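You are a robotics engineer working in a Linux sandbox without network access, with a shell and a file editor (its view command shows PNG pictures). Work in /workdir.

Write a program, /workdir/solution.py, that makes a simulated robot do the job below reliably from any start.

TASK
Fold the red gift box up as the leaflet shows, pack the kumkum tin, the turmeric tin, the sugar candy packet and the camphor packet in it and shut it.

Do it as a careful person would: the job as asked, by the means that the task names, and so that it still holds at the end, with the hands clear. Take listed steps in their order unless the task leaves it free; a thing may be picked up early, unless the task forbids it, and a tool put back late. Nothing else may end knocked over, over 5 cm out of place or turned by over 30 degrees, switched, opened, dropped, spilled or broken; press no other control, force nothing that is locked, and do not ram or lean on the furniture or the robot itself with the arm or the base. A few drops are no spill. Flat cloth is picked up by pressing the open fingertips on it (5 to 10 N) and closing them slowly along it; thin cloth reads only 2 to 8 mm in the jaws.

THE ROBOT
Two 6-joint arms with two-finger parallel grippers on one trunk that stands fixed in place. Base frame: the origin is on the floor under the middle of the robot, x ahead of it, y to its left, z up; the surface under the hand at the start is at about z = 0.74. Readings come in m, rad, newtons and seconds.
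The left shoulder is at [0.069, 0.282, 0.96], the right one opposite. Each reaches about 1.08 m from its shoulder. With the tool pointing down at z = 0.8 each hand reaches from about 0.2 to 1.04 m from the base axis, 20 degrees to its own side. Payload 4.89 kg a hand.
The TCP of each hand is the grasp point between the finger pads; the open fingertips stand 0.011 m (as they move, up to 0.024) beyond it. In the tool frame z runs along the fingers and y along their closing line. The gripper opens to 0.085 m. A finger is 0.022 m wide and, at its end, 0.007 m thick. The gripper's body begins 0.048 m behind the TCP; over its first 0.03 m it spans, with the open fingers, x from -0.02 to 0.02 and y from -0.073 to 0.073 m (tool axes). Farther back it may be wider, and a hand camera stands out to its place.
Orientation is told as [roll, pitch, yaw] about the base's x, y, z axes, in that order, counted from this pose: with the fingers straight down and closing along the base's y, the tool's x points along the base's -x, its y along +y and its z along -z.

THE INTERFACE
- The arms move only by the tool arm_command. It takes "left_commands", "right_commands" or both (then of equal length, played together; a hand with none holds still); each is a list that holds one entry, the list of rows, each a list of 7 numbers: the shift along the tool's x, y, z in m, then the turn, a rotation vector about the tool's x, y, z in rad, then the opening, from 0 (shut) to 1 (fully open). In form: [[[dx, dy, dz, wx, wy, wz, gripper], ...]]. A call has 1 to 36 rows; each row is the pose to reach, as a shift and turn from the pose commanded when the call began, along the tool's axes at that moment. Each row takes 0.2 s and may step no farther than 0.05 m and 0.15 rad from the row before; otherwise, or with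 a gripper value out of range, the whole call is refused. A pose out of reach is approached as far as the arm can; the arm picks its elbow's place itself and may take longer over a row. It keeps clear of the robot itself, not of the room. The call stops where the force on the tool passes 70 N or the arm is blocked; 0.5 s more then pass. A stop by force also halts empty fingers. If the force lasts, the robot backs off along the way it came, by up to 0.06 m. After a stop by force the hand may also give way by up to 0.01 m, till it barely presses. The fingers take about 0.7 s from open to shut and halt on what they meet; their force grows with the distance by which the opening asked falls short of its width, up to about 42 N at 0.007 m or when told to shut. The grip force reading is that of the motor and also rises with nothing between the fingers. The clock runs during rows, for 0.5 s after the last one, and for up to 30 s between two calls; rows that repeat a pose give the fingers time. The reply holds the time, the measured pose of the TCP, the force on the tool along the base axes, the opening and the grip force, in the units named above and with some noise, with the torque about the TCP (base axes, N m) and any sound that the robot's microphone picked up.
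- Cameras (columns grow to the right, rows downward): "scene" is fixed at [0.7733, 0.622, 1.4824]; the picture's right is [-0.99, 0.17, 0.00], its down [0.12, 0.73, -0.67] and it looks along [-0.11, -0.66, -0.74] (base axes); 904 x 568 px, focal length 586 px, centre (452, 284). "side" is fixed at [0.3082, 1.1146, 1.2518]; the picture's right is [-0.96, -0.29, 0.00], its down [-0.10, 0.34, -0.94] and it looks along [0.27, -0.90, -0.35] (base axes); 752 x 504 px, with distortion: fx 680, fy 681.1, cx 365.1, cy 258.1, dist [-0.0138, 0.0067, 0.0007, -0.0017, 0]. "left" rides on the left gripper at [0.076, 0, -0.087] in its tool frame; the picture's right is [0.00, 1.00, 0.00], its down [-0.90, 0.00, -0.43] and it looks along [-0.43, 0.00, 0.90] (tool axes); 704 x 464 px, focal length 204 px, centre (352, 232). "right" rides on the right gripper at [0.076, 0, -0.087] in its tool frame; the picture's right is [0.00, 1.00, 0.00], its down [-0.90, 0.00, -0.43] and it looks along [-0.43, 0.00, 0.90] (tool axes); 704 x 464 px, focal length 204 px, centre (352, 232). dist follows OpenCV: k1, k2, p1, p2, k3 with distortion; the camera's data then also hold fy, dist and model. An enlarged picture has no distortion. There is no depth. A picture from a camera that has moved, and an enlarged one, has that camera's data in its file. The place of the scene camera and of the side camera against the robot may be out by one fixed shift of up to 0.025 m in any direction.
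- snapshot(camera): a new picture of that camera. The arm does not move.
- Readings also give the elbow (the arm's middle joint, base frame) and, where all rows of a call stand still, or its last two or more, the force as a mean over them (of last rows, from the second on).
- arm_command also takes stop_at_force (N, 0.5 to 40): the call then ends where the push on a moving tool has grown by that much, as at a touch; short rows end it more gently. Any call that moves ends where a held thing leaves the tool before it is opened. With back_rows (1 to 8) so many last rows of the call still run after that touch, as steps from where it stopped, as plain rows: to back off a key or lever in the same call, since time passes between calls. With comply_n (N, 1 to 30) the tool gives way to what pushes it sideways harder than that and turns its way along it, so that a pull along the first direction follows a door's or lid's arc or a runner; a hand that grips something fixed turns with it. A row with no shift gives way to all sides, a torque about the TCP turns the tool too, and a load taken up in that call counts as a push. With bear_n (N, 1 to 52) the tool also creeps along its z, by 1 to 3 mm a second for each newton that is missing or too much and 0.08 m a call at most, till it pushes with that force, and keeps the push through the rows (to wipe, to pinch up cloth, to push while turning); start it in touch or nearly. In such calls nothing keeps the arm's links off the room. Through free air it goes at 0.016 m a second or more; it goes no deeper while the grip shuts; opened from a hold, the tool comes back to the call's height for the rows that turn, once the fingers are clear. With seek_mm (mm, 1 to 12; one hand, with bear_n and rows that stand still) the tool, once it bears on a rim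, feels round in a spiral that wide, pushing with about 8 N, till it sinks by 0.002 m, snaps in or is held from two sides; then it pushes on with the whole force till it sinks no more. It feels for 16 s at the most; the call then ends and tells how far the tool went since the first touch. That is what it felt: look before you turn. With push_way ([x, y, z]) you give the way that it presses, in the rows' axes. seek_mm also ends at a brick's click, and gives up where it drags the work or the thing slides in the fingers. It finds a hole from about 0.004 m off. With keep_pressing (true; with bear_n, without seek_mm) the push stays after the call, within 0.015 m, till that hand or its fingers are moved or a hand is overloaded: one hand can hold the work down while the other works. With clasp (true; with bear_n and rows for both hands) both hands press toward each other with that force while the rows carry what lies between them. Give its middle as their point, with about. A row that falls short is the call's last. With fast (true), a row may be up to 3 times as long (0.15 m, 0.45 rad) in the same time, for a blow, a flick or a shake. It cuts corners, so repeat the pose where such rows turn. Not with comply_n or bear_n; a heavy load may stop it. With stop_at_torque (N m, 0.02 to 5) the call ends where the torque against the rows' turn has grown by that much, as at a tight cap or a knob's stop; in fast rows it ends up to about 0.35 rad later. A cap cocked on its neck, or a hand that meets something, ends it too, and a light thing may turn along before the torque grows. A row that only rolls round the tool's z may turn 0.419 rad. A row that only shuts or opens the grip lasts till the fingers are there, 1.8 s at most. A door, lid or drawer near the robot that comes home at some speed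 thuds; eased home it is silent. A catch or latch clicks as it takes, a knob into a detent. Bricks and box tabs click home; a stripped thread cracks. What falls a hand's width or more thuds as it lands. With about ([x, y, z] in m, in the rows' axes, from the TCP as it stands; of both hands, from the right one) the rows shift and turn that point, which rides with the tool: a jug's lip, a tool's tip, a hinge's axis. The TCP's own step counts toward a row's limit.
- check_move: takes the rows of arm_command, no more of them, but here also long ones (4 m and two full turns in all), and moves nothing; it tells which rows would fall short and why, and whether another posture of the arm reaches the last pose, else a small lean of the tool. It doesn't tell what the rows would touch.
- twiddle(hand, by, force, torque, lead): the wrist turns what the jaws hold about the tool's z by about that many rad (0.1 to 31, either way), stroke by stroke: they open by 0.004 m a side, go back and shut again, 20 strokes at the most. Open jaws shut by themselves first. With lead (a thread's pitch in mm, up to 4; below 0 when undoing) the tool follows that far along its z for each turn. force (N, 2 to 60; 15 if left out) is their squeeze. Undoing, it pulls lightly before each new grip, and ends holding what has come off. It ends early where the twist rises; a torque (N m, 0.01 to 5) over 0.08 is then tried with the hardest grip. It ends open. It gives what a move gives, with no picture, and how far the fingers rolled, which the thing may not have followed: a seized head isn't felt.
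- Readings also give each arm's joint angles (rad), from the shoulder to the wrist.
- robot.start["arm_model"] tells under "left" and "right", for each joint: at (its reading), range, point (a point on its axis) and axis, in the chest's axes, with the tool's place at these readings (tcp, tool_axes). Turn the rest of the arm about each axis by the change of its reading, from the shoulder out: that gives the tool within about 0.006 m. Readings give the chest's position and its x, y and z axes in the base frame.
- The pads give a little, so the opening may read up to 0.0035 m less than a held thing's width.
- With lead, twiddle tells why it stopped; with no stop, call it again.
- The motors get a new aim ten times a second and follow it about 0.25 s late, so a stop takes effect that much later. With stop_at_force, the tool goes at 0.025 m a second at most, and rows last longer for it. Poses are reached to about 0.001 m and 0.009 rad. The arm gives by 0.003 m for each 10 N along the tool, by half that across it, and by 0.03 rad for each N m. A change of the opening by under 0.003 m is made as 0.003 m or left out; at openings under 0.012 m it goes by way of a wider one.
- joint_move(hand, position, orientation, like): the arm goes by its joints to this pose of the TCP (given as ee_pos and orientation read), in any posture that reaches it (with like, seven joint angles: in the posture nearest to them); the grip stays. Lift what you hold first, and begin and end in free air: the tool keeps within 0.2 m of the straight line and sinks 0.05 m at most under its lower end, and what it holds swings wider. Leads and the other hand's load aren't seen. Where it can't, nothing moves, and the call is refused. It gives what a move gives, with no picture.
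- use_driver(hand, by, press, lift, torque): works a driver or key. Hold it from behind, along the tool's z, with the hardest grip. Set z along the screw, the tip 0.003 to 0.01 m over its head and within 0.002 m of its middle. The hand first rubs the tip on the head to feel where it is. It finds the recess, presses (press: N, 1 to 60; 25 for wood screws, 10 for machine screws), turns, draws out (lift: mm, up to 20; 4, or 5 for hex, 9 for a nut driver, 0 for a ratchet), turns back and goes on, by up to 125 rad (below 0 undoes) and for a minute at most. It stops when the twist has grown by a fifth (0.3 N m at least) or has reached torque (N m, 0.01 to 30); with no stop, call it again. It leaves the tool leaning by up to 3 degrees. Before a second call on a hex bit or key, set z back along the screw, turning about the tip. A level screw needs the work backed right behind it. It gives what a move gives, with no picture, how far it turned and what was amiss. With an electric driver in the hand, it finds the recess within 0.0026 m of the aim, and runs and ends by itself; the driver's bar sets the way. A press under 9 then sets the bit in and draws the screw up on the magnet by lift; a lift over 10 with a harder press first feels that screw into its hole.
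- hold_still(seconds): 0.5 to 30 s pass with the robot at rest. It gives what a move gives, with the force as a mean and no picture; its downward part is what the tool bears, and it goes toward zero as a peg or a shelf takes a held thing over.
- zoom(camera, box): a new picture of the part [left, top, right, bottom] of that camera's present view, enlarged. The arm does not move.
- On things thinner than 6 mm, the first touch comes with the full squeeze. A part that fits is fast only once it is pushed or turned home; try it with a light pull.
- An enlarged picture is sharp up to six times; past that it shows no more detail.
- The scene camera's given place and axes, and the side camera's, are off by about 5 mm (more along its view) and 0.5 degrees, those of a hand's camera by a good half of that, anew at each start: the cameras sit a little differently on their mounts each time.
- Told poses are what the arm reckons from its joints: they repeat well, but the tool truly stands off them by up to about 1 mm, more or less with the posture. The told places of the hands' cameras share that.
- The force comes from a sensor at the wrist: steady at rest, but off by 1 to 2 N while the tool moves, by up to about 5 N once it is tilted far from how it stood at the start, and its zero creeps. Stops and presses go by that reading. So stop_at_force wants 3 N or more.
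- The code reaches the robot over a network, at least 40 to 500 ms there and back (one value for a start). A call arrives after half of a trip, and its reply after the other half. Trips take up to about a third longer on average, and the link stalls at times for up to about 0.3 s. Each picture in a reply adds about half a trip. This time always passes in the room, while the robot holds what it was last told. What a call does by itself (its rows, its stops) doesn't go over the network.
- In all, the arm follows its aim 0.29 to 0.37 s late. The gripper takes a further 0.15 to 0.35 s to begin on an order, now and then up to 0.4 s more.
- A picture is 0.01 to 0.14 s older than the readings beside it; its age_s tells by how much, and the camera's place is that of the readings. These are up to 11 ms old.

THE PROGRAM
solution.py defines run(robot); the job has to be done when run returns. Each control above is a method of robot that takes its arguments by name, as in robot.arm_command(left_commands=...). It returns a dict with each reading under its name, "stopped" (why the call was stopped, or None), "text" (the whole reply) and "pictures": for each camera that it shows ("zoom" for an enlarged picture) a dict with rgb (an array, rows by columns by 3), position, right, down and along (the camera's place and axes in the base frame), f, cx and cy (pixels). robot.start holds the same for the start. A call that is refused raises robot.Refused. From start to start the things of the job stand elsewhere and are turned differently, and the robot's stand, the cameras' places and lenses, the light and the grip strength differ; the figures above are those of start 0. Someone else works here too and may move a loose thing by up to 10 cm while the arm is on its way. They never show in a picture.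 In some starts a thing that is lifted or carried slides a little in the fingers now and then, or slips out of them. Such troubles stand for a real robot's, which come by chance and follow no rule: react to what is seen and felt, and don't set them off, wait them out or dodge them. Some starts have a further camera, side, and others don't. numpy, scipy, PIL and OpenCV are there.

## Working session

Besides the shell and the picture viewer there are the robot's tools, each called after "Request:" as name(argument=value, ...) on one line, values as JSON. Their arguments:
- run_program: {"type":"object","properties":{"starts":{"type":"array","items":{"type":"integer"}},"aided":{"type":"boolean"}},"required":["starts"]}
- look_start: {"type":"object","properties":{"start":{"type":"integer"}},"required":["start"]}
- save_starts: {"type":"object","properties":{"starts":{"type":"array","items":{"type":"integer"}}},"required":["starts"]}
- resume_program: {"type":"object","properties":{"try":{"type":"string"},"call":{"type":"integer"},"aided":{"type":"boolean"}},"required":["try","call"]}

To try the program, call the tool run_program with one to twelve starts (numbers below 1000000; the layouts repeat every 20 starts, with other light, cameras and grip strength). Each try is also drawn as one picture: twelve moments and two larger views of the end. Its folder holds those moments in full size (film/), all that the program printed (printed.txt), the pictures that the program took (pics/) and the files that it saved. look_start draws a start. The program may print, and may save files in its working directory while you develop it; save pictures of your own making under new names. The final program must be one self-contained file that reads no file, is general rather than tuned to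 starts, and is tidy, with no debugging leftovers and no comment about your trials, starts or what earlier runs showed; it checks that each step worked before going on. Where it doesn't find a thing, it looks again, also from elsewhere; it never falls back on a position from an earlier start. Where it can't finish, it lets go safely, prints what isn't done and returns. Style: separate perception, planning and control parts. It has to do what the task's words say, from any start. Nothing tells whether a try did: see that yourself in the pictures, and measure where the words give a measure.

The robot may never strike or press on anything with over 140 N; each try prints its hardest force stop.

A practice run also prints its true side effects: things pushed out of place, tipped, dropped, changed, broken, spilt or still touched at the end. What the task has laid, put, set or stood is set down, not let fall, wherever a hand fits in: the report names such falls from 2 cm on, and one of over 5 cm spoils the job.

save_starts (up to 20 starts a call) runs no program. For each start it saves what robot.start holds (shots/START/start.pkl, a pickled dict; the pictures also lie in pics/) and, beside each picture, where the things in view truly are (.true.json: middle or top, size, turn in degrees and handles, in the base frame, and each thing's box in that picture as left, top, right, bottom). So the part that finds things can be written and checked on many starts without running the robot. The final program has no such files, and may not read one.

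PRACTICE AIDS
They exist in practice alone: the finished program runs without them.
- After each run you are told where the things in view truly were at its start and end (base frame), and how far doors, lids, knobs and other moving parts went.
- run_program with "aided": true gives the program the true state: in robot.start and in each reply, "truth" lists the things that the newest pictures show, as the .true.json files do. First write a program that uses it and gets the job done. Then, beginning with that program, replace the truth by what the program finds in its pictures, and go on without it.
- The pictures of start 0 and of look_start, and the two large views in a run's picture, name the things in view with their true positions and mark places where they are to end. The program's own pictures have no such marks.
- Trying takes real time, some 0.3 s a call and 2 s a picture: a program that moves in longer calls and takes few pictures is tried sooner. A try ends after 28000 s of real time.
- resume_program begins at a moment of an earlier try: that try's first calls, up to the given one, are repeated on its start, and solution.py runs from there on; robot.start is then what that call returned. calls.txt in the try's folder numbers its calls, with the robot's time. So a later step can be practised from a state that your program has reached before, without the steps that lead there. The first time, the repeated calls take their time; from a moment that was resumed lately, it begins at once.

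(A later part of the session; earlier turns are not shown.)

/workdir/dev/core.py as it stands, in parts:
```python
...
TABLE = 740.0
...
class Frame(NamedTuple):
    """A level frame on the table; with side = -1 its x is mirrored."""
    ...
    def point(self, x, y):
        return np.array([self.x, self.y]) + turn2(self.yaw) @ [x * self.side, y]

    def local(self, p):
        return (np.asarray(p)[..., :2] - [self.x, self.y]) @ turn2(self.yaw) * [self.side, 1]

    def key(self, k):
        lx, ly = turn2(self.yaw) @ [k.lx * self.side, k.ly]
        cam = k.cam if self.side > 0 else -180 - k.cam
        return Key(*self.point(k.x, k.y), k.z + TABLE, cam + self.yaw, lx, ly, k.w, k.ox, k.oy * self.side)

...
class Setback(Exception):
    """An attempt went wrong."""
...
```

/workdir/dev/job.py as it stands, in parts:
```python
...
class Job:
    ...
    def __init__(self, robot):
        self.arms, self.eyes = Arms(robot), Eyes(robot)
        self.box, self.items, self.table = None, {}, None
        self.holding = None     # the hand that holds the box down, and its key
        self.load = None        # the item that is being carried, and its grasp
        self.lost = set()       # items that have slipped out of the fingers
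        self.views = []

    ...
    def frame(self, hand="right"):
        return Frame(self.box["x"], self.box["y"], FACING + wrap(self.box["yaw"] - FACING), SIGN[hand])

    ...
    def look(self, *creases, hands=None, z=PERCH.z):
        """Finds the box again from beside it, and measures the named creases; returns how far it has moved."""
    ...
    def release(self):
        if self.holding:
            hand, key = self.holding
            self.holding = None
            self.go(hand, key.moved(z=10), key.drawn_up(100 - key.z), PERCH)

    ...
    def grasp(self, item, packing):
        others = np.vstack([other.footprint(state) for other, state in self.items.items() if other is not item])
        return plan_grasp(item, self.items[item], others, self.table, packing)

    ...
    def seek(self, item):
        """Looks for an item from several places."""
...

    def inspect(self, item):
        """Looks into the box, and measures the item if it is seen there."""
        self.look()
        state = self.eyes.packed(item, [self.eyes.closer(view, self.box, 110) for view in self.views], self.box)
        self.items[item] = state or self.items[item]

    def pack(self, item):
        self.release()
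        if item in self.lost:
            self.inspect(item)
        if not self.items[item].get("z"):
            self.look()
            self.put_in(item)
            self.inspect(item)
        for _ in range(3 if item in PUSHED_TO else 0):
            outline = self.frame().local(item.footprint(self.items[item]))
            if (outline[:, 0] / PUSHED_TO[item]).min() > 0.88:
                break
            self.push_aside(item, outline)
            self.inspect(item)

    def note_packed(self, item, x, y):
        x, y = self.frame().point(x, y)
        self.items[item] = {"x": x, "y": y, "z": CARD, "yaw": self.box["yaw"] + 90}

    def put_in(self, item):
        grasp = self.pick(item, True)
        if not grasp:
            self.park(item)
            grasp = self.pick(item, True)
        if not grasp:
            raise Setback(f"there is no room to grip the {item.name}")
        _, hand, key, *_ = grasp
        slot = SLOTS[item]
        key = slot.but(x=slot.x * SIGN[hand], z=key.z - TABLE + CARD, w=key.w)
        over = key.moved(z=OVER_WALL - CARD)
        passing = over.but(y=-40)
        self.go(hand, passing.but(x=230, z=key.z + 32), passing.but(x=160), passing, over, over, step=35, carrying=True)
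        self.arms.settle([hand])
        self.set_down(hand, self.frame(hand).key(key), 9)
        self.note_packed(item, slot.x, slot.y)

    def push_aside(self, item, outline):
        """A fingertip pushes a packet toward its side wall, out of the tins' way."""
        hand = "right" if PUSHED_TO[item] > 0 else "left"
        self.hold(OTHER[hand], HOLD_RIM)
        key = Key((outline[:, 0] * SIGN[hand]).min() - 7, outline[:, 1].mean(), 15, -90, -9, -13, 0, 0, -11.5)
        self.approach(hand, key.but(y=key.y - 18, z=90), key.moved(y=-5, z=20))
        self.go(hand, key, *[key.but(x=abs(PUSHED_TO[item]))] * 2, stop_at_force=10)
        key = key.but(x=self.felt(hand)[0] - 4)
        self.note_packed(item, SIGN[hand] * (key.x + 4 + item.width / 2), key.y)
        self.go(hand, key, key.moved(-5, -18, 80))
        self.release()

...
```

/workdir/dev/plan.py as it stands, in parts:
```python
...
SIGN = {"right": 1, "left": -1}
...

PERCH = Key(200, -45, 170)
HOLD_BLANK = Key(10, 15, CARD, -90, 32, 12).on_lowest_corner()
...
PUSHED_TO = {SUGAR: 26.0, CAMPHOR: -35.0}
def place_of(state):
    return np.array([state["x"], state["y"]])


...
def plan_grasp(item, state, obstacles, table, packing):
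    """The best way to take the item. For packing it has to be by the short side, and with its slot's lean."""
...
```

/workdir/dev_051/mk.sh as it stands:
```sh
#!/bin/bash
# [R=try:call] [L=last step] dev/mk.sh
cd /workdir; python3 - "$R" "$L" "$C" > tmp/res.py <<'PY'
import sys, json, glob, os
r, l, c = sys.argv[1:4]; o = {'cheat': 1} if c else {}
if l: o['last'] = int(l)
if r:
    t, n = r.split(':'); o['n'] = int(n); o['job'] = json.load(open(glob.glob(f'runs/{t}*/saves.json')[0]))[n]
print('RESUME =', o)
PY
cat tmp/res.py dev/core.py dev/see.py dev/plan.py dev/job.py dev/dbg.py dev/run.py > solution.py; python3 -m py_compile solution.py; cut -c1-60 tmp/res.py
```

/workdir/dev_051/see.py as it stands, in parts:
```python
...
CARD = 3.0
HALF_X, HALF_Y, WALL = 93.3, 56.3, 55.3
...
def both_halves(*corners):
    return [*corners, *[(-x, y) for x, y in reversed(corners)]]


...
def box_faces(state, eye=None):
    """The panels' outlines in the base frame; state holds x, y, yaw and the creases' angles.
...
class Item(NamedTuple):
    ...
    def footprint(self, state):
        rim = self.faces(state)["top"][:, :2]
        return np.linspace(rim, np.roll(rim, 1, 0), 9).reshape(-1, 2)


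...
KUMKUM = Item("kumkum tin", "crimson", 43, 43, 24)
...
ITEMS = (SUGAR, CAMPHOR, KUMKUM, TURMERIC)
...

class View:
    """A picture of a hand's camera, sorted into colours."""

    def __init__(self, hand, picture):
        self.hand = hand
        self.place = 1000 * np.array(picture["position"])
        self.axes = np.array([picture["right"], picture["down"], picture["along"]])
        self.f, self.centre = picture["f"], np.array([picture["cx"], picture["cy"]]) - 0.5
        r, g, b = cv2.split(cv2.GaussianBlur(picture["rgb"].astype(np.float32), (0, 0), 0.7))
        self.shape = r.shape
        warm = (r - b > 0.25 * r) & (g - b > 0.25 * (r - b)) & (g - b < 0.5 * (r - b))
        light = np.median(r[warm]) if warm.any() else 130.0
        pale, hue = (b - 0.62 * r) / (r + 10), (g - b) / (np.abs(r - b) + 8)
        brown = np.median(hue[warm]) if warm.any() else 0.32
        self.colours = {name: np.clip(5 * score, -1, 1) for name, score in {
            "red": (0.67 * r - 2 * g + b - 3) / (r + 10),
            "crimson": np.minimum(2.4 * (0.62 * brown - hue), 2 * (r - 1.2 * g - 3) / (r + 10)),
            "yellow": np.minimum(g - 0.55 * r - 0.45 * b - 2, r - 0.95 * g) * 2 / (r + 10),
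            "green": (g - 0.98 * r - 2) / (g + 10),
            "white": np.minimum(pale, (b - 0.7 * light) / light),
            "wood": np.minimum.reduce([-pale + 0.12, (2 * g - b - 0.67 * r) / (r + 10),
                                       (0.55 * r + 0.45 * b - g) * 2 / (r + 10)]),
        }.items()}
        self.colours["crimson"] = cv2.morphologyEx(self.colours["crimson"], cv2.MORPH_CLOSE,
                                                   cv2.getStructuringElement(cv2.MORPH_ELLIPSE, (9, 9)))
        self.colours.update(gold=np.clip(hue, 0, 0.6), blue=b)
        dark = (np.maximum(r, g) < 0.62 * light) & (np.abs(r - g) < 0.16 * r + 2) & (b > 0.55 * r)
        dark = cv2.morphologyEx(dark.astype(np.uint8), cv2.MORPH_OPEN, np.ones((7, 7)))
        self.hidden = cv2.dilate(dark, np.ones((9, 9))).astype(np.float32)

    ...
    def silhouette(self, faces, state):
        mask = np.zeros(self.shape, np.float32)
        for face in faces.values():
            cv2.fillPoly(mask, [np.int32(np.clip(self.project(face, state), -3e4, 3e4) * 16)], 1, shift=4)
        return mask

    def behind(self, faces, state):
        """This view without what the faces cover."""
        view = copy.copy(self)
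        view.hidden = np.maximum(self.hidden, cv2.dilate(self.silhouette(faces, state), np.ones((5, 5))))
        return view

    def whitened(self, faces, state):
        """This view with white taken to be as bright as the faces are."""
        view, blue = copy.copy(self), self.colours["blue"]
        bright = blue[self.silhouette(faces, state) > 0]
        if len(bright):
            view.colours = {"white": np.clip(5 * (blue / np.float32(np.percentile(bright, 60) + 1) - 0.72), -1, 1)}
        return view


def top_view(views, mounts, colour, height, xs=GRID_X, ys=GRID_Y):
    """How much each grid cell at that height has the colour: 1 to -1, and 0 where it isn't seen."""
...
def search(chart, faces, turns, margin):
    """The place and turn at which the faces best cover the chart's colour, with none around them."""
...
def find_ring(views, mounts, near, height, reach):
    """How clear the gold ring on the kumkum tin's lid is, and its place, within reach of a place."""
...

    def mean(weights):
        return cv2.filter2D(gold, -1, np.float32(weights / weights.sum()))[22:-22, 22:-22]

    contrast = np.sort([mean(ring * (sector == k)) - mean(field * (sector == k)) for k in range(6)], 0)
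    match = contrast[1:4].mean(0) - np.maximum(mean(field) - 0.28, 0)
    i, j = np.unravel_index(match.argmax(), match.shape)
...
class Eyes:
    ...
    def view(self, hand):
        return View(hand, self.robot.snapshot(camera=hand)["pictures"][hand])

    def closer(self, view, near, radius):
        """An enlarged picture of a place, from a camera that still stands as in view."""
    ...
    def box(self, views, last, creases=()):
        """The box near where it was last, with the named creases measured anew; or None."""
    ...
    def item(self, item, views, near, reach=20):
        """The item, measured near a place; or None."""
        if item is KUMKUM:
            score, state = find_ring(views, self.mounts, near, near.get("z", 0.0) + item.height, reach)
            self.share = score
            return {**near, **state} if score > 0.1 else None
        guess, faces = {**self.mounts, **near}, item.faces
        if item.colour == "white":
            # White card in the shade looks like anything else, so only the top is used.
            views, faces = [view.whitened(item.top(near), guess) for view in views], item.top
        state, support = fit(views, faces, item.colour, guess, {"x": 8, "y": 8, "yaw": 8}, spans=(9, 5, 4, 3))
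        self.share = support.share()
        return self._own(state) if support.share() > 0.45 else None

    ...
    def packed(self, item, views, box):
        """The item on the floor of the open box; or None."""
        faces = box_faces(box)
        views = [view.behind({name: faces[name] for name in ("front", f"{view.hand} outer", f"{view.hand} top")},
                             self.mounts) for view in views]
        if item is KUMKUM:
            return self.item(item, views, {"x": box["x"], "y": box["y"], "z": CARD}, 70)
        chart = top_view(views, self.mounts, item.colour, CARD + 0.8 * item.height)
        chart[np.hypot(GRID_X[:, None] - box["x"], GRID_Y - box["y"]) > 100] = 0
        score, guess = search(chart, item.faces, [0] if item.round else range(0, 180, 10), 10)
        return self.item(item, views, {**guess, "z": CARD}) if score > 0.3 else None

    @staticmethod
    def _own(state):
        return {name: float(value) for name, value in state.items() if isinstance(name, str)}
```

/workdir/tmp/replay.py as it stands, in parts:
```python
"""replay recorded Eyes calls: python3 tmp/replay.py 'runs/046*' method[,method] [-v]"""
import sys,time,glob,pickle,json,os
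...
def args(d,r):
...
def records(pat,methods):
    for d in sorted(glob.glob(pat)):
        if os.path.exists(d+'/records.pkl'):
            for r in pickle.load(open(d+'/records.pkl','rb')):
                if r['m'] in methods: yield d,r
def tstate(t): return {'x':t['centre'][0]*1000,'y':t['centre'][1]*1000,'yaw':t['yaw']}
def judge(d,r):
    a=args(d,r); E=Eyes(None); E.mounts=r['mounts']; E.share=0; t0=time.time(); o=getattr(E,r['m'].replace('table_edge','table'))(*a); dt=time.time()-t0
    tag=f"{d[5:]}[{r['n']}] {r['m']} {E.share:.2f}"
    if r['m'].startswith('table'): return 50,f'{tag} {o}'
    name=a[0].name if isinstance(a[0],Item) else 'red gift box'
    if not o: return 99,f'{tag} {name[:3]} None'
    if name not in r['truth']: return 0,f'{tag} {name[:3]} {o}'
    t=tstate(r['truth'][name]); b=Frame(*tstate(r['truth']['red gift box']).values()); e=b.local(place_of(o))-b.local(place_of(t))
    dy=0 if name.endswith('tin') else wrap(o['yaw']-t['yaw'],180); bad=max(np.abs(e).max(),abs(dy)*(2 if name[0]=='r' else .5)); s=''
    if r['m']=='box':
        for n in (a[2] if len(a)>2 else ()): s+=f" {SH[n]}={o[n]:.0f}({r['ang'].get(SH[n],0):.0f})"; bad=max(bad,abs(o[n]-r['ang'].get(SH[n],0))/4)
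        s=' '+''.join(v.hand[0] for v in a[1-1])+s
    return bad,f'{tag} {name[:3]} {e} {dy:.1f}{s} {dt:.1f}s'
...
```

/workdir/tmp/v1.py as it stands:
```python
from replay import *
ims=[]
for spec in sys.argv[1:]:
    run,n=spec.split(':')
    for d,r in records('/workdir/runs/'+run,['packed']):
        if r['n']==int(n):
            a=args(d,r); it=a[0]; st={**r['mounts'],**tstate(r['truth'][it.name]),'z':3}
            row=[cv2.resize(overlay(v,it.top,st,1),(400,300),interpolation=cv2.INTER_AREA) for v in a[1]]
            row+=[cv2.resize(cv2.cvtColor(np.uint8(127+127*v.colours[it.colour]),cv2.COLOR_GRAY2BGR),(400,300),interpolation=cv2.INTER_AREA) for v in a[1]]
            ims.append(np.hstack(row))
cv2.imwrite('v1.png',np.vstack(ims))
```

```bash
cd /workdir; python3 - <<'E'
def sub(f,a,b,n=1):
    s=open(f).read(); assert s.count(a)>=1,(f,a); assert n==0 or s.count(a)==n,(f,a,s.count(a)); open(f,'w').write(s.replace(a,b))
sub('dev/see.py','''        self.colours["crimson"] = cv2.morphologyEx(self.colours["crimson"], cv2.MORPH_CLOSE,
                                                   cv2.getStructuringElement(cv2.MORPH_ELLIPSE, (9, 9)))
        self.colours.update(gold=np.clip(hue, 0, 0.6), blue=b)
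''','''        self.colours.update(crimson=without_print(self.colours["crimson"]), gold=np.clip(hue, 0, 0.6), blue=b)
        self.ratios = (g + 1) / (r + 3), (b + 1) / (g + 2)
''')
sub('dev/see.py','''class View:
    """A picture''','''def without_print(colour):
    return cv2.morphologyEx(colour, cv2.MORPH_CLOSE, cv2.getStructuringElement(cv2.MORPH_ELLIPSE, (9, 9)))


class View:
    """A picture''')
sub('dev/see.py','''    def whitened(self''','''    def into_box(self, box, mounts):
        """This view of the box's inside alone, with the colours as they look in the red light there."""
        view, (green, blue) = copy.copy(self), self.ratios
        rim = {"rim": np.array([(*Frame(box["x"], box["y"], box["yaw"]).point(x, y), TABLE + CARD + WALL)
                                for x, y in both_halves((84, -54), (84, 54))])}
        view.hidden = 1 - cv2.erode(self.silhouette(rim, mounts), np.ones((5, 5)))
        view.colours = {**self.colours, **{name: without_print(np.clip(8 * score, -1, 1)) for name, score in {
            "white": np.minimum.reduce([green - 0.55, blue - 0.55, 1.05 - green]),
            "yellow": np.minimum(green - 0.35, 0.4 - blue),
            "green": green - 0.95}.items()}}
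        return view

    def whitened(self''')
s=open('dev/see.py').read()
a=s.index('        faces = box_faces(box)\n        views = [view.behind({name'); b=s.index('    @staticmethod')
s=s[:a]+'''        views = [view.into_box(box, self.mounts) for view in views]
        if item is KUMKUM:
            return self.item(item, views, {"x": box["x"], "y": box["y"], "z": CARD}, 70)
        chart = top_view(views, self.mounts, item.colour, CARD + item.height)
        score, guess = search(chart, item.top, [0] if item.round else range(0, 180, 6), 8)
        self.score = score
        if score < 0.4:
            return None
        guess["z"] = CARD
        return self.item(item, views, guess) or guess

'''+s[b:]
open('dev/see.py','w').write(s)
sub('tmp/replay.py','''{E.share:.2f}"''','''{E.share:.2f} {getattr(E,'score',0):.2f}"''')
E
cd tmp; python3 replay.py '../runs/0[45][178]*' packed 1.8
```

```text
ns/047_start7[292] packed 0.29 0.45 tur [3.3 8.9] 0.0 0.1s
ns/048_start1[302] packed 0.09 0.00 kum None
ns/048_start19[194] packed 0.67 0.66 sug [-1.8  2.8] -0.3 0.3s
ns/048_start19[208] packed 0.85 0.74 sug [-2.   2.6] -0.1 0.3s
ns/048_start19[227] packed 0.69 0.66 cam [-1.4  2.1] 0.1 0.3s
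ns/048_start19[260] packed 0.73 0.64 tur [-2.2  1.9] 0.0 0.1s
ns/048_start19[279] packed 0.22 0.00 kum [-0.6  2. ] 0.0 0.1s
ns/048_start4[204] packed 0.94 0.79 sug [-0.3  2.2] 0.2 0.3s
ns/048_start4[272] packed 0.66 0.63 tur [-0.1  1.9] 0.0 0.1s
ns/048_start4[291] packed 0.23 0.00 kum [-0.4  1.9] 0.0 0.0s
ns/048_start5[314] packed 0.10 0.00 kum None
ns/051_start25[322] packed 0.20 0.00 kum [-0.   1.9] 0.0 0.0s
ns/051_start29[331] packed 0.41 0.65 cam [2. 1.] -4.0 0.3s
92 cases; error quantiles [ 1.  2. 99.] none 2
```

```bash
cd /workdir/tmp; python3 replay.py '../runs/0[45][178]*' packed 0 | awk '{print $5,$3,$4}' | sort | awk '{k=$1; s[k]=s[k]" "$2"/"$3} END{for(k in s) print k, s[k]}' | cut -c1-330; python3 v1.py 047_start7:292 048_start1:302 048_start5:314
```

```text
[  error/quantiles
sug  0.53/0.71 0.57/0.64 0.65/0.63 0.67/0.66 0.73/0.71 0.74/0.65 0.74/0.74 0.75/0.69 0.82/0.73 0.83/0.72 0.83/0.76 0.84/0.67 0.84/0.70 0.85/0.72 0.85/0.74 0.87/0.76 0.88/0.70 0.89/0.66 0.90/0.67 0.90/0.81 0.91/0.65 0.91/0.73 0.92/0.71 0.93/0.65 0.94/0.73 0.94/0.79 0.95/0.71 0.95/0.77 0.96/0.68 0.97/0.66
tur  0.29/0.45 0.51/0.62 0.54/0.62 0.56/0.63 0.58/0.59 0.59/0.61 0.66/0.58 0.66/0.59 0.66/0.60 0.66/0.63 0.66/0.63 0.67/0.60 0.68/0.66 0.70/0.58 0.73/0.64
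kum  0.09/0.00 0.10/0.00 0.16/0.00 0.20/0.00 0.20/0.00 0.21/0.00 0.21/0.00 0.22/0.00 0.22/0.00 0.23/0.00 0.23/0.00 0.23/0.00 0.23/0.00 0.23/0.00 0.23/0.00 0.24/0.00 0.24/0.00
cam  0.41/0.65 0.47/0.67 0.49/0.70 0.49/0.70 0.51/0.71 0.52/0.76 0.56/0.68 0.57/0.71 0.58/0.72 0.58/0.72 0.59/0.70 0.59/0.74 0.60/0.75 0.63/0.71 0.63/0.77 0.63/0.77 0.64/0.77 0.65/0.79 0.67/0.78 0.68/0.77 0.68/0.77 0.69/0.66 0.69/0.70 0.70/0.78 0.71/0.69 0.74/0.68 0.74/0.80 0.76/0.77 0.78/0.74 0.82/0.81
```

View /workdir/tmp/v1.png

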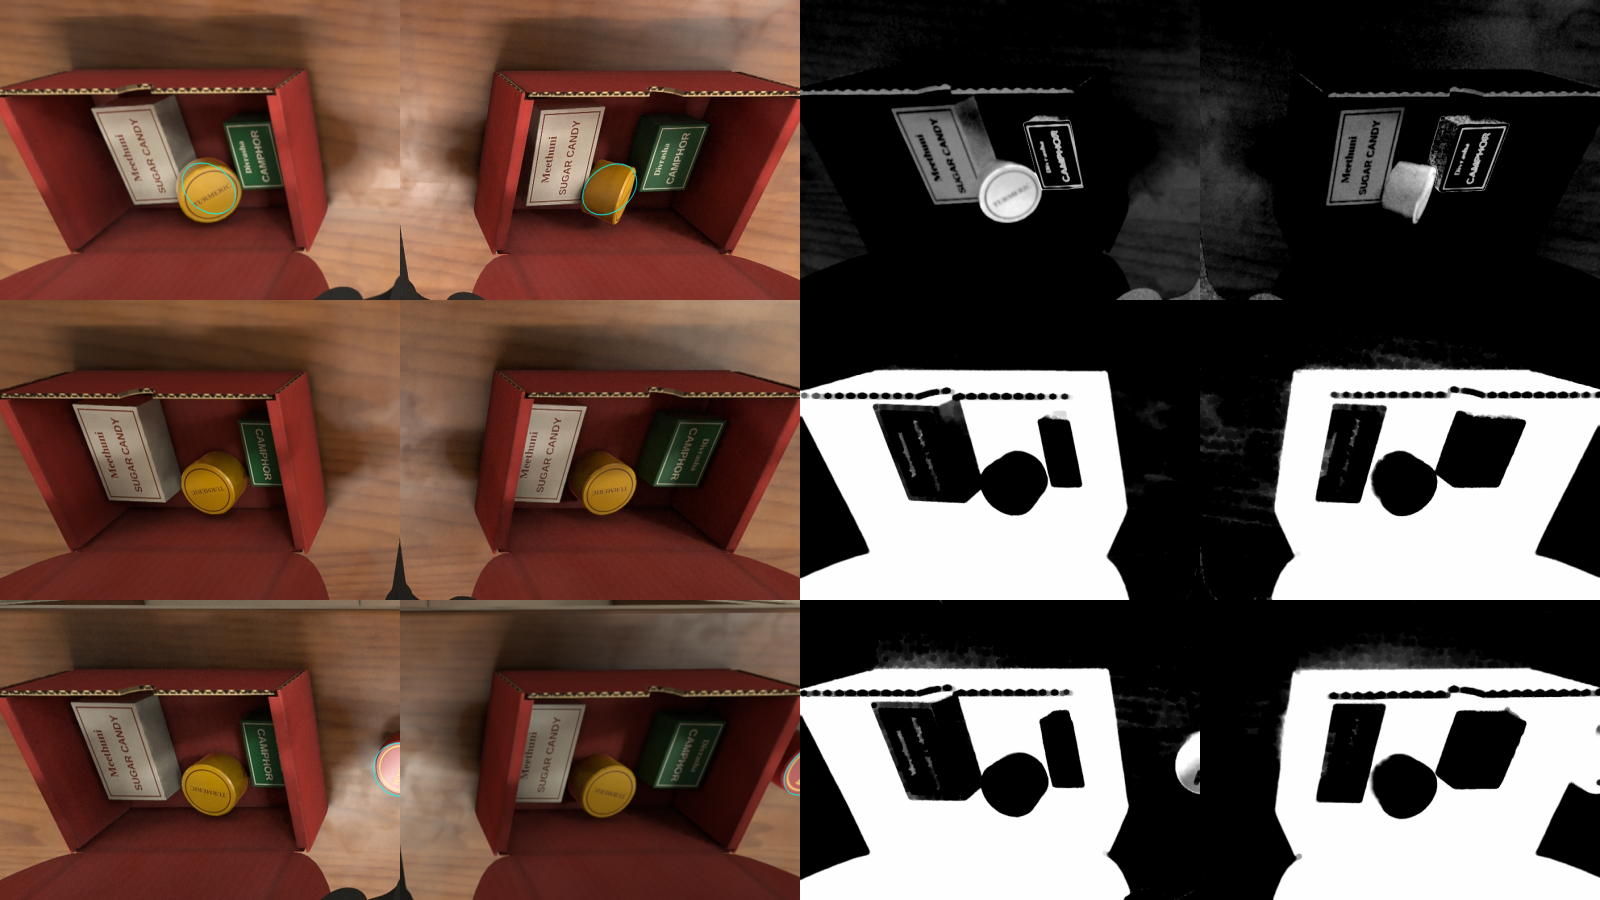

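```bash
cd /workdir; cat > tmp/v3.py <<'E'
from replay import *
from multiprocessing import Pool
def one(d,r):
    try: a=args(d,r)
    except KeyError: return None
    t=r['truth'].get(KUMKUM.name); b=r['truth']['red gift box']; M=r['mounts']
    if r['m']=='packed':
        V=[v.into_box(a[2],M) for v in a[1]]; s,p=find_ring(V,M,a[2],27,70); out={}
        for it in ITEMS[:2]+ITEMS[3:]:
            tt=r['truth'].get(it.name); ins=tt and math.dist(tt['centre'][:2],b['centre'][:2])<.08
            if not ins: out[it.name[:3]]=search(top_view(V,M,it.colour,27),it.top,[0] if it.round else range(0,180,12),8)[0]
    else: s,p=find_ring(a[1],M,a[2],24,20); out={}
    pos=bool(t and math.dist(place_of(p),place_of(tstate(t)))<5)
    return r['m'],pos,s,out
R=[(d,r) for d,r in records('/workdir/runs/0[45][0178]*',['packed','item']) if r['m']=='packed' or r['a'][0][1]==KUMKUM.name]
cv2.setNumThreads(1)
with Pool(2) as p: res=[x for x in p.starmap(one,R) if x]
np.set_printoptions(precision=2)
for m in ('packed','item'):
    for pos in (True,False):
        v=np.sort([x[2] for x in res if x[0]==m and x[1]==pos]); print(m,pos,len(v),v[:6],v[-6:])
for n in ('sug','cam','tur'): print(n,np.sort([x[3][n] for x in res if n in x[3]])[-4:])
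E
cd tmp; python3 v3.py; cd ..; python3 - <<'E'
def sub(f,a,b,n=1):
    s=open(f).read(); assert s.count(a)>=1,(f,a); assert n==0 or s.count(a)==n,(f,a,s.count(a)); open(f,'w').write(s.replace(a,b))
sub('dev/see.py','''    def mean(weights):
        return cv2.filter2D(gold, -1, np.float32(weights / weights.sum()))[22:-22, 22:-22]

    contrast = np.sort([mean(ring * (sector == k)) - mean(field * (sector == k)) for k in range(6)], 0)
    match = contrast[1:4].mean(0) - np.maximum(mean(field) - 0.28, 0)''','''    def mean(image, weights):
        return cv2.filter2D(image, -1, np.float32(weights / weights.sum()))[22:-22, 22:-22]

    lines = cv2.morphologyEx(gold, cv2.MORPH_TOPHAT, cv2.getStructuringElement(cv2.MORPH_ELLIPSE, (9, 9)))
    contrast = np.sort([mean(lines, ring * (sector == k)) - mean(lines, field * (sector == k)) for k in range(6)], 0)
    match = contrast[1:4].mean(0) - np.maximum(mean(gold, field) - 0.28, 0)''')
E
cd tmp; python3 v3.py
```

```text
packed True 15 [0.16 0.2  0.2  0.21 0.21 0.22] [0.23 0.23 0.23 0.23 0.24 0.24]
packed False 79 [0.01 0.01 0.02 0.02 0.02 0.03] [0.1  0.1  0.11 0.11 0.11 0.12]
item True 51 [0.19 0.22 0.23 0.24 0.24 0.24] [0.31 0.31 0.32 0.32 0.32 0.33]
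item False 4 [-0.06 -0.04 -0.    0.02] [-0.06 -0.04 -0.    0.02]
sug [0.15 0.15]
cam [0.25 0.26 0.3  0.3 ]
tur [0.11 0.11 0.12 0.12]
packed True 15 [0.14 0.17 0.17 0.18 0.19 0.19] [0.21 0.22 0.22 0.22 0.22 0.23]
packed False 79 [0.   0.   0.01 0.01 0.01 0.01] [0.01 0.02 0.02 0.02 0.02 0.02]
item True 51 [0.19 0.22 0.22 0.24 0.24 0.24] [0.31 0.31 0.32 0.32 0.32 0.33]
item False 4 [-0.06 -0.04  0.    0.01] [-0.06 -0.04  0.    0.01]
sug [0.15 0.15]
cam [0.25 0.26 0.3  0.3 ]
tur [0.11 0.11 0.12 0.12]
```

```bash
cd /workdir; python3 - <<'E'
def sub(f,a,b,n=1):
    s=open(f).read(); assert s.count(a)>=1,(f,a); assert n==0 or s.count(a)==n,(f,a,s.count(a)); open(f,'w').write(s.replace(a,b))
sub('dev/see.py','if score > 0.1 else None','if score > 0.075 else None')
sub('dev/see.py','if score < 0.4:','if score < 0.42:')
s=open('dev/job.py').read()
a=s.index('    def inspect(self'); b=s.index('    def put_in')
s=s[:a]+'''    def inspect(self, item):
        """Looks into the box; returns whether the item is there. Till it is seen again it counts as lost."""
        self.lost.add(item)
        self.look()
        state = self.eyes.packed(item, [self.eyes.closer(view, self.box, 110) for view in self.views], self.box)
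        if state:
            self.items[item] = state
            self.lost.remove(item)
        return bool(state)

    def pack(self, item):
        self.release()
        if item in self.lost and not self.inspect(item):
            self.items[item] = self.seek(item)
            self.lost.remove(item)
        for _ in range(4):
            outline = self.frame().local(item.footprint(self.items[item]))
            if not self.items[item].get("z"):
                self.put_in(item)
            elif item in PUSHED_TO and (outline[:, 0] / PUSHED_TO[item]).min() < 0.88:
                self.push_aside(item, outline)
            else:
                return
            if not self.inspect(item):
                raise Setback(f"the {item.name} isn't seen in the box")

'''+s[b:]
s=s.replace('''        self.note_packed(item, slot.x, slot.y)
''','').replace('''        self.note_packed(item, SIGN[hand] * (key.x + 4 + item.width / 2), key.y)
''','')
open('dev/job.py','w').write(s)
sub('dev/job.py','''        others = np.vstack([other.footprint(state) for other, state in self.items.items() if other is not item])
        return plan_grasp(item, self.items[item], others, self.table, packing)''','''        others = [other.footprint(state) for other, state in self.items.items() if other is not item]
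        if self.box.get("front"):
            others.append(AROUND_BOX.footprint(self.box))
        return plan_grasp(item, self.items[item], np.vstack(others), self.table, packing)''')
sub('dev/plan.py','''PERCH = Key''','''AROUND_BOX = Item("room round the box", "red", 2 * HALF_X + 50, 2 * HALF_Y + 30, WALL)

PERCH = Key''')
sub('dev/job.py','''        self.lost = set()       # items that have slipped out of the fingers''','''        self.lost = set()       # items that have to be looked for again''')
E
sed -n '/def put_in/,/# ---- shutting/p' dev/job.py; dev/mk.sh
```

```text
    def put_in(self, item):
        grasp = self.pick(item, True)
        if not grasp:
            self.park(item)
            grasp = self.pick(item, True)
        if not grasp:
            raise Setback(f"there is no room to grip the {item.name}")
        _, hand, key, *_ = grasp
        slot = SLOTS[item]
        key = slot.but(x=slot.x * SIGN[hand], z=key.z - TABLE + CARD, w=key.w)
        over = key.moved(z=OVER_WALL - CARD)
        passing = over.but(y=-40)
        self.go(hand, passing.but(x=230, z=key.z + 32), passing.but(x=160), passing, over, over, step=35, carrying=True)
        self.arms.settle([hand])
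        self.set_down(hand, self.frame(hand).key(key), 9)

    def push_aside(self, item, outline):
        """A fingertip pushes a packet toward its side wall, out of the tins' way."""
        hand = "right" if PUSHED_TO[item] > 0 else "left"
        self.hold(OTHER[hand], HOLD_RIM)
        key = Key((outline[:, 0] * SIGN[hand]).min() - 7, outline[:, 1].mean(), 15, -90, -9, -13, 0, 0, -11.5)
        self.approach(hand, key.but(y=key.y - 18, z=90), key.moved(y=-5, z=20))
        self.go(hand, key, *[key.but(x=abs(PUSHED_TO[item]))] * 2, stop_at_force=10)
        key = key.but(x=self.felt(hand)[0] - 4)
        self.go(hand, key, key.moved(-5, -18, 80))
        self.release()

    # ---- shutting
RESUME = {}
```

```bash
cd /workdir; cat > tmp/dist.py <<'E'
"""moves of things that no hand made: python3 tmp/dist.py 'runs/05*'"""
import re,glob,sys,math
for d in sorted(glob.glob(sys.argv[1])):
    try: L=open(d+'/log.txt').read().split('\n')
    except: continue
    last={}; step=''; prev=''
    for l in L:
        if l.startswith('=='): step=l[3:22]
        if ' move ' not in l: continue
        H=re.findall(r'[lr]:\[([^\]]*)\] e\S+ F\[[^\]]*\] w([\d.]+)/(-?\d+)',l); zs=[float(h[0].split()[2]) for h in H]
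        for n,x,y,z,yaw in re.findall(r'(red|sug|cam|kum|tur)\((-?\d+),(-?\d+),(\d+),(-?\d+)',l):
            p=(int(x),int(y),int(z))
            if n in last and math.dist(p[:2],last[n][:2])>12:
                if n!='red' and p[2]<756 and last[n][2]<756 and not step.endswith('packe') or n=='red' and ('lay' not in step and 'move the' not in step): print(d[5:],step,l[:32].strip(),n,last[n],p,'hand z',zs)
            last[n]=p
E
python3 tmp/dist.py 'runs/0[45][0178]*' | grep -v 'pack the.*hand z \[1[0-9]\.' | cut -c1-170 | head -50
```

```text
047_start7 1 lay the blank out [13] move 17s l:[-407.4  -96.3 kum (736, 232, 752) (775, 193, 752) hand z [44.9]
047_start7 1 lay the blank out [14] move 19s l:[-407.4  -96.6 kum (775, 193, 752) (786, 183, 752) hand z [17.0]
047_start7 10 pack the sugar c [234] move 419s r:[ 17.2 -19.9 sug (529, -28, 755) (532, -47, 755) hand z [92.3]
047_start7 11 pack the camphor [267] move 466s l:[-27.2 -20.2 cam (532, 19, 754) (532, 35, 754) hand z [92.2]
047_start9 1 lay the blank out [35] move 48s r:[-315.2   63.5 cam (743, -274, 751) (765, -220, 751) hand z [38.9]
048_start1 1 lay the blank out [13] move 20s l:[-195.5  244.2 tur (549, 193, 752) (579, 244, 752) hand z [44.3]
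048_start1 1 lay the blank out [14] move 23s l:[-195.7  244.4 tur (579, 244, 752) (600, 278, 752) hand z [16.1]
048_start19 16 shut the lid (ca [334] move 720s r:[-23.3 -34.7 red (526, -5, 742) (508, -12, 741) hand z [118.7]
048_start19 16 shut the lid (ca [353] move 763s r:[-25.8 -35. red (508, -12, 741) (488, -16, 742) hand z [64.6]
048_start19 16 shut the lid (ca [353] move 763s r:[-25.8 -35. sug (524, -60, 755) (456, -66, 755) hand z [64.6]
048_start19 16 shut the lid (ca [353] move 763s r:[-25.8 -35. cam (521, 60, 754) (506, 46, 754) hand z [64.6]
048_start19 16 shut the lid (ca [353] move 763s r:[-25.8 -35. kum (503, 2, 755) (470, -2, 755) hand z [64.6]
048_start19 16 shut the lid (ca [353] move 763s r:[-25.8 -35. tur (553, 3, 755) (510, -21, 755) hand z [64.6]
048_start19 16 shut the lid (ca [375] move 813s r:[-26.4 -35.2 red (488, -17, 741) (468, -17, 742) hand z [64.2]
048_start19 16 shut the lid (ca [375] move 813s r:[-26.4 -35.2 sug (456, -66, 755) (423, -57, 755) hand z [64.2]
048_start19 16 shut the lid (ca [375] move 813s r:[-26.4 -35.2 kum (470, -2, 755) (449, 1, 755) hand z [64.2]
048_start19 16 shut the lid (ca [375] move 813s r:[-26.4 -35.2 tur (510, -21, 755) (482, -26, 755) hand z [64.2]
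048_start19 16 shut the lid (ca [397] move 864s r:[-25.6 -36.4 red (469, -17, 741) (448, -14, 741) hand z [63.3]
048_start19 16 shut the lid (ca [397] move 864s r:[-25.6 -36.4 sug (423, -57, 755) (397, -44, 755) hand z [63.3]
048_start19 16 shut the lid (ca [397] move 864s r:[-25.6 -36.4 kum (450, 1, 755) (427, 12, 755) hand z [63.3]
048_start19 16 shut the lid (ca [397] move 864s r:[-25.6 -36.4 tur (482, -26, 755) (450, -24, 755) hand z [63.3]
048_start4 14 fold the right w [312] move 638s r:[ 53.4  33.4 red (535, 0, 741) (509, -11, 741) hand z [102.0]
048_start4 14 fold the right w [312] move 638s r:[ 53.4  33.4 sug (537, -56, 755) (493, -65, 755) hand z [102.0]
048_start4 14 fold the right w [312] move 638s r:[ 53.4  33.4 cam (530, 61, 754) (524, 48, 754) hand z [102.0]
048_start4 14 fold the right w [312] move 638s r:[ 53.4  33.4 kum (511, 3, 755) (488, 0, 755) hand z [102.0]
048_start4 14 fold the right w [312] move 638s r:[ 53.4  33.4 tur (560, 6, 755) (535, -13, 755) hand z [102.0]
048_start5 16 shut the lid (ca [393] move 708s r:[-22.3 -30.7 red (566, -3, 742) (538, -12, 741) hand z [86.5]
048_start5 16 shut the lid (ca [393] move 708s r:[-22.3 -30.7 cam (564, 59, 754) (552, 49, 754) hand z [86.5]
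048_start5 16 shut the lid (ca [393] move 708s r:[-22.3 -30.7 kum (544, 3, 755) (518, 0, 755) hand z [86.5]
048_start5 16 shut the lid (ca [393] move 708s r:[-22.3 -30.7 tur (593, 4, 755) (565, -13, 755) hand z [86.5]
048_start5 16 shut the lid (ca [398] move 722s l:[-199.6  -46 red (539, -13, 741) (546, -30, 741) hand z [168.8, 169.8]
048_start5 16 shut the lid (ca [398] move 722s l:[-199.6  -46 sug (520, -65, 755) (532, -83, 755) hand z [168.8, 169.8]
048_start5 16 shut the lid (ca [398] move 722s l:[-199.6  -46 cam (555, 47, 754) (556, 31, 754) hand z [168.8, 169.8]
048_start5 16 shut the lid (ca [398] move 722s l:[-199.6  -46 kum (519, -1, 755) (525, -18, 755) hand z [168.8, 169.8]
048_start5 16 shut the lid (ca [398] move 722s l:[-199.6  -46 tur (566, -15, 755) (573, -28, 755) hand z [168.8, 169.8]
048_start5 16 shut the lid (ca [418] move 761s r:[-24.8 -35.3 red (545, -30, 742) (527, -34, 741) hand z [118.2]
048_start6 16 shut the lid (ca [335] move 630s l:[-198.8  -44 red (580, -4, 741) (588, -17, 741) hand z [168.5, 170.2]
048_start6 16 shut the lid (ca [335] move 630s l:[-198.8  -44 sug (577, -61, 755) (587, -74, 755) hand z [168.5, 170.2]
048_start6 16 shut the lid (ca [335] move 630s l:[-198.8  -44 cam (576, 57, 754) (583, 44, 754) hand z [168.5, 170.2]
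048_start6 16 shut the lid (ca [335] move 630s l:[-198.8  -44 kum (556, 0, 755) (563, -13, 755) hand z [168.5, 170.2]
048_start6 16 shut the lid (ca [335] move 630s l:[-198.8  -44 tur (605, 2, 755) (612, -10, 755) hand z [168.5, 170.2]
048_start8 14 fold the right w [304] move 614s r:[ 53.1  33.6 red (568, -4, 742) (543, -16, 741) hand z [102.2]
048_start8 14 fold the right w [304] move 614s r:[ 53.1  33.6 sug (571, -61, 755) (526, -71, 755) hand z [102.2]
048_start8 14 fold the right w [304] move 614s r:[ 53.1  33.6 cam (560, 55, 754) (554, 43, 754) hand z [102.2]
048_start8 14 fold the right w [304] move 614s r:[ 53.1  33.6 kum (547, -1, 755) (523, -7, 755) hand z [102.2]
048_start8 14 fold the right w [304] move 614s r:[ 53.1  33.6 tur (597, 3, 755) (572, -19, 755) hand z [102.2]
048_start8 14 fold the right w [325] move 656s r:[ 52.6  33. red (542, -17, 741) (514, -20, 741) hand z [102.0]
048_start8 14 fold the right w [325] move 656s r:[ 52.6  33. sug (525, -71, 755) (478, -65, 755) hand z [102.0]
048_start8 14 fold the right w [325] move 656s r:[ 52.6  33. cam (554, 42, 754) (544, 32, 754) hand z [102.0]
048_start8 14 fold the right w [325] move 656s r:[ 52.6  33. kum (522, -7, 755) (498, -4, 755) hand z [102.0]
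```

Request:
run_program(starts=[27,40,42,43,50,51,52,53,54,55,56,57], aided=true)

```text
start 27: the program ran to its end; ended at 678 s after 356 calls; force stops 1, the hardest at 70 N; side effects: none; picture: runs/053_start27/film.png
truly, at the start (base frame, m): red gift box middle [0.515, -0.124, 0.741], turned -135.0 degrees; kumkum tin middle [0.736, 0.232, 0.752], turned 122.0 degrees; red gift box inside top [0.518, -0.127, 0.743], turned -135.0 degrees; turmeric tin middle [0.658, 0.36, 0.752], turned 105.0 degrees; sugar candy packet middle [0.523, -0.383, 0.752], turned 142.0 degrees; camphor packet middle [0.624, -0.425, 0.751], turned 100.0 degrees; red gift box right lid wing middle [0.56, -0.315, 0.741], turned to 0.0 degrees (shut 90.0, open 0.0); red gift box lid middle [0.632, -0.242, 0.741], turned to -0.0 degrees (shut 90.0, open 0.0); red gift box right back ear middle [0.491, -0.263, 0.741], turned to 0.0 degrees (shut 90.0, open 0.0); red gift box back wall middle [0.574, -0.184, 0.741], turned to -0.0 degrees (shut 90.0, open 0.0); red gift box tuck flap middle [0.687, -0.298, 0.741], turned to -0.0 degrees (shut 90.0, open 0.0); red gift box right outer wall middle [0.429, -0.209, 0.741], turned to -0.0 degrees (shut 90.0, open 0.0); red gift box right wall top middle [0.407, -0.23, 0.741], turned to 0.0 degrees (shut 90.0, open 0.0); red gift box left lid wing middle [0.705, -0.171, 0.741], turned to 0.0 degrees (shut 90.0, open 0.0); red gift box right inner wall middle [0.385, -0.252, 0.741], turned to 0.0 degrees (shut 90.0, open 0.0); red gift box left back ear middle [0.655, -0.102, 0.741], turned to 0.0 degrees (shut 90.0, open 0.0)
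truly, at the end (base frame, m): red gift box middle [0.535, 0.0, 0.741], turned -90.0 degrees; kumkum tin middle [0.513, 0.005, 0.755], turned 154.0 degrees; red gift box inside top [0.539, 0.0, 0.743], turned -90.0 degrees; turmeric tin middle [0.561, 0.004, 0.755], turned 116.0 degrees; sugar candy packet middle [0.53, -0.051, 0.755], turned -180.0 degrees; camphor packet middle [0.53, 0.056, 0.754], turned 178.0 degrees; red gift box right wall top middle [0.535, -0.09, 0.796], turned to 93.0 degrees (shut 90.0, open 0.0); red gift box left wall top middle [0.535, 0.09, 0.797], turned to 89.8 degrees (shut 90.0, open 0.0); red gift box right front ear middle [0.503, -0.09, 0.768], turned to 89.5 degrees (shut 90.0, open 0.0); red gift box left front ear middle [0.503, 0.09, 0.768], turned to 89.5 degrees (shut 90.0, open 0.0); red gift box right outer wall middle [0.535, -0.093, 0.769], turned to 89.5 degrees (shut 90.0, open 0.0); red gift box left outer wall middle [0.535, 0.094, 0.769], turned to 89.5 degrees (shut 90.0, open 0.0); red gift box right lid wing middle [0.535, -0.082, 0.775], turned to 88.8 degrees (shut 90.0, open 0.0); red gift box left lid wing middle [0.535, 0.083, 0.775], turned to 88.8 degrees (shut 90.0, open 0.0); red gift box left inner wall middle [0.535, 0.087, 0.77], turned to 89.5 degrees (shut 90.0, open 0.0); red gift box right inner wall middle [0.535, -0.086, 0.769], turned to 86.2 degrees (shut 90.0, open 0.0)
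truly, parts that move: red gift box right lid wing turns from 90 (shut) to 0 (open) degrees: 0 at the start, 0 to 151.5 on the way, 88.8 at the end; red gift box lid turns from 90 (shut) to 0 (open) degrees: -0 at the start, -7 to 90 on the way, 90 at the end; red gift box right back ear turns from 90 (shut) to 0 (open) degrees: 0 at the start, -67.3 to 152.1 on the way, 89.5 at the end; red gift box back wall turns from 90 (shut) to 0 (open) degrees: -0 at the start, -0 to 159.5 on the way, 91.1 at the end; red gift box tuck flap turns from 90 (shut) to 0 (open) degrees: -0 at the start, -0 to 101.7 on the way, 89.6 at the end; red gift box right outer wall turns from 90 (shut) to 0 (open) degrees: -0 at the start, -0.1 to 90.3 on the way, 89.5 at the end; red gift box right wall top turns from 90 (shut) to 0 (open) degrees: 0 at the start, 0 to 99 on the way, 93 at the end; red gift box left lid wing turns from 90 (shut) to 0 (open) degrees: 0 at the start, 0 to 152.6 on the way, 88.8 at the end
DONE {'rt': 93.0, 'ri': 86.2} [('sug', [51, -5], 15, 0), ('cam', [-56, -5], 14, 0), ('kum', [-5, -22], 15, 0), ('tur', [-4, 26], 15, 0)]

start 40: the program ran to its end; ended at 752 s after 416 calls; force stops 0; side effects: none; picture: runs/053_start40/film.png
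truly, at the start (base frame, m): red gift box middle [0.721, 0.127, 0.741], turned 147.0 degrees; kumkum tin middle [0.549, 0.358, 0.752], turned -55.0 degrees; red gift box inside top [0.718, 0.124, 0.743], turned 147.0 degrees; turmeric tin middle [0.774, 0.337, 0.752], turned -82.0 degrees; sugar candy packet middle [0.494, -0.334, 0.752], turned 161.0 degrees; camphor packet middle [0.541, -0.21, 0.751], turned -175.0 degrees; red gift box tuck flap middle [0.588, -0.08, 0.741], turned to -0.0 degrees (shut 90.0, open 0.0); red gift box lid middle [0.631, -0.013, 0.741], turned to -0.0 degrees (shut 90.0, open 0.0); red gift box right lid wing middle [0.544, 0.041, 0.741], turned to 0.0 degrees (shut 90.0, open 0.0); red gift box left lid wing middle [0.716, -0.069, 0.741], turned to 0.0 degrees (shut 90.0, open 0.0); red gift box right inner wall middle [0.567, 0.225, 0.741], turned to 0.0 degrees (shut 90.0, open 0.0); red gift box right wall top middle [0.593, 0.209, 0.741], turned to 0.0 degrees (shut 90.0, open 0.0); red gift box right front ear middle [0.669, 0.258, 0.741], turned to -0.0 degrees (shut 90.0, open 0.0); red gift box right outer wall middle [0.619, 0.192, 0.741], turned to -0.0 degrees (shut 90.0, open 0.0); red gift box back wall middle [0.675, 0.056, 0.741], turned to -0.0 degrees (shut 90.0, open 0.0); red gift box right back ear middle [0.579, 0.119, 0.741], turned to 0.0 degrees (shut 90.0, open 0.0)
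truly, at the end (base frame, m): red gift box middle [0.52, 0.038, 0.741], turned -93.0 degrees; kumkum tin middle [0.498, 0.043, 0.755], turned -56.0 degrees; red gift box inside top [0.524, 0.037, 0.743], turned -93.0 degrees; turmeric tin middle [0.545, 0.042, 0.755], turned -76.0 degrees; sugar candy packet middle [0.513, -0.013, 0.755], turned 176.0 degrees; camphor packet middle [0.517, 0.094, 0.754], turned 178.0 degrees; red gift box left lid wing middle [0.543, 0.121, 0.844], turned to 82.9 degrees (shut 90.0, open 0.0); red gift box left wall top middle [0.524, 0.128, 0.796], turned to 94.9 degrees (shut 90.0, open 0.0); red gift box left front ear middle [0.493, 0.129, 0.768], turned to 89.5 degrees (shut 90.0, open 0.0); red gift box left outer wall middle [0.525, 0.131, 0.769], turned to 89.6 degrees (shut 90.0, open 0.0); red gift box left inner wall middle [0.524, 0.124, 0.769], turned to 85.5 degrees (shut 90.0, open 0.0); red gift box right lid wing middle [0.534, -0.047, 0.844], turned to 85.5 degrees (shut 90.0, open 0.0); red gift box tuck flap middle [0.517, 0.038, 0.903], turned to 67.7 degrees (shut 90.0, open 0.0); red gift box left back ear middle [0.556, 0.126, 0.767], turned to 89.5 degrees (shut 90.0, open 0.0); red gift box lid middle [0.558, 0.035, 0.849], turned to 17.0 degrees (shut 90.0, open 0.0); red gift box right wall top middle [0.515, -0.052, 0.797], turned to 82.6 degrees (shut 90.0, open 0.0)
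truly, parts that move: red gift box tuck flap turns from 90 (shut) to 0 (open) degrees: -0 at the start, -0 to 116.5 on the way, 67.7 at the end; red gift box lid turns from 90 (shut) to 0 (open) degrees: -0 at the start, -9.2 to 33.6 on the way, 17 at the end; red gift box right lid wing turns from 90 (shut) to 0 (open) degrees: 0 at the start, 0 to 153 on the way, 85.5 at the end; red gift box left lid wing turns from 90 (shut) to 0 (open) degrees: 0 at the start, 0 to 148.8 on the way, 82.9 at the end; red gift box right inner wall turns from 90 (shut) to 0 (open) degrees: 0 at the start, 0 to 111.2 on the way, 96.6 at the end; red gift box right wall top turns from 90 (shut) to 0 (open) degrees: 0 at the start, 0 to 99 on the way, 82.6 at the end; red gift box right front ear turns from 90 (shut) to 0 (open) degrees: -0 at the start, -68.4 to 157.6 on the way, 89.5 at the end; red gift box right outer wall turns from 90 (shut) to 0 (open) degrees: -0 at the start, -0 to 90.4 on the way, 89.5 at the end
Trying to pack the sugar candy packet: stopped in row 6 (right hand): the held thing left the tool; the commanded pose is now the measured one.
Trying to shut the lid: the flap doesn't go in.
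Trying to shut the lid: the flap doesn't go in.
Trying to shut the lid: the flap doesn't go in.
Trying to shut the lid: the flap doesn't go in.
FAILED 16 shut the lid

start 42: the program ran to its end; ended at 664 s after 356 calls; force stops 0; side effects: none; picture: runs/053_start42/film.png
truly, at the start (base frame, m): red gift box middle [0.53, 0.026, 0.741], turned -107.0 degrees; kumkum tin middle [0.506, 0.32, 0.752], turned -39.0 degrees; red gift box inside top [0.534, 0.024, 0.743], turned -107.0 degrees; turmeric tin middle [0.809, 0.156, 0.752], turned 91.0 degrees; sugar candy packet middle [0.582, -0.348, 0.752], turned 104.0 degrees; camphor packet middle [0.655, -0.213, 0.751], turned 29.0 degrees; red gift box left front ear middle [0.484, 0.159, 0.741], turned to -0.0 degrees (shut 90.0, open 0.0); red gift box left inner wall middle [0.582, 0.2, 0.741], turned to 0.0 degrees (shut 90.0, open 0.0); red gift box left wall top middle [0.574, 0.171, 0.741], turned to 0.0 degrees (shut 90.0, open 0.0); red gift box left outer wall middle [0.565, 0.142, 0.741], turned to -0.0 degrees (shut 90.0, open 0.0); red gift box left back ear middle [0.642, 0.112, 0.741], turned to 0.0 degrees (shut 90.0, open 0.0); red gift box right lid wing middle [0.662, -0.12, 0.741], turned to 0.0 degrees (shut 90.0, open 0.0); red gift box front wall middle [0.45, 0.049, 0.741], turned to 0.0 degrees (shut 90.0, open 0.0); red gift box right back ear middle [0.577, -0.108, 0.741], turned to 0.0 degrees (shut 90.0, open 0.0); red gift box right inner wall middle [0.479, -0.149, 0.741], turned to 0.0 degrees (shut 90.0, open 0.0); red gift box right wall top middle [0.487, -0.12, 0.741], turned to 0.0 degrees (shut 90.0, open 0.0)
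truly, at the end (base frame, m): red gift box middle [0.521, 0.033, 0.741], turned -90.0 degrees; kumkum tin middle [0.498, 0.039, 0.755], turned -26.0 degrees; red gift box inside top [0.525, 0.033, 0.743], turned -90.0 degrees; turmeric tin middle [0.545, 0.04, 0.755], turned 102.0 degrees; sugar candy packet middle [0.516, -0.015, 0.755], turned 179.0 degrees; camphor packet middle [0.515, 0.089, 0.754], turned 0.0 degrees; red gift box right wall top middle [0.522, -0.057, 0.797], turned to 87.9 degrees (shut 90.0, open 0.0); red gift box left wall top middle [0.52, 0.124, 0.797], turned to 87.9 degrees (shut 90.0, open 0.0); red gift box right front ear middle [0.49, -0.057, 0.768], turned to 89.5 degrees (shut 90.0, open 0.0); red gift box left front ear middle [0.488, 0.123, 0.768], turned to 89.5 degrees (shut 90.0, open 0.0); red gift box right outer wall middle [0.522, -0.06, 0.769], turned to 89.5 degrees (shut 90.0, open 0.0); red gift box left outer wall middle [0.52, 0.127, 0.769], turned to 89.5 degrees (shut 90.0, open 0.0); red gift box right lid wing middle [0.521, -0.049, 0.775], turned to 88.8 degrees (shut 90.0, open 0.0); red gift box left lid wing middle [0.52, 0.116, 0.775], turned to 88.8 degrees (shut 90.0, open 0.0); red gift box right inner wall middle [0.522, -0.053, 0.77], turned to 91.4 degrees (shut 90.0, open 0.0); red gift box left inner wall middle [0.52, 0.12, 0.77], turned to 91.4 degrees (shut 90.0, open 0.0)
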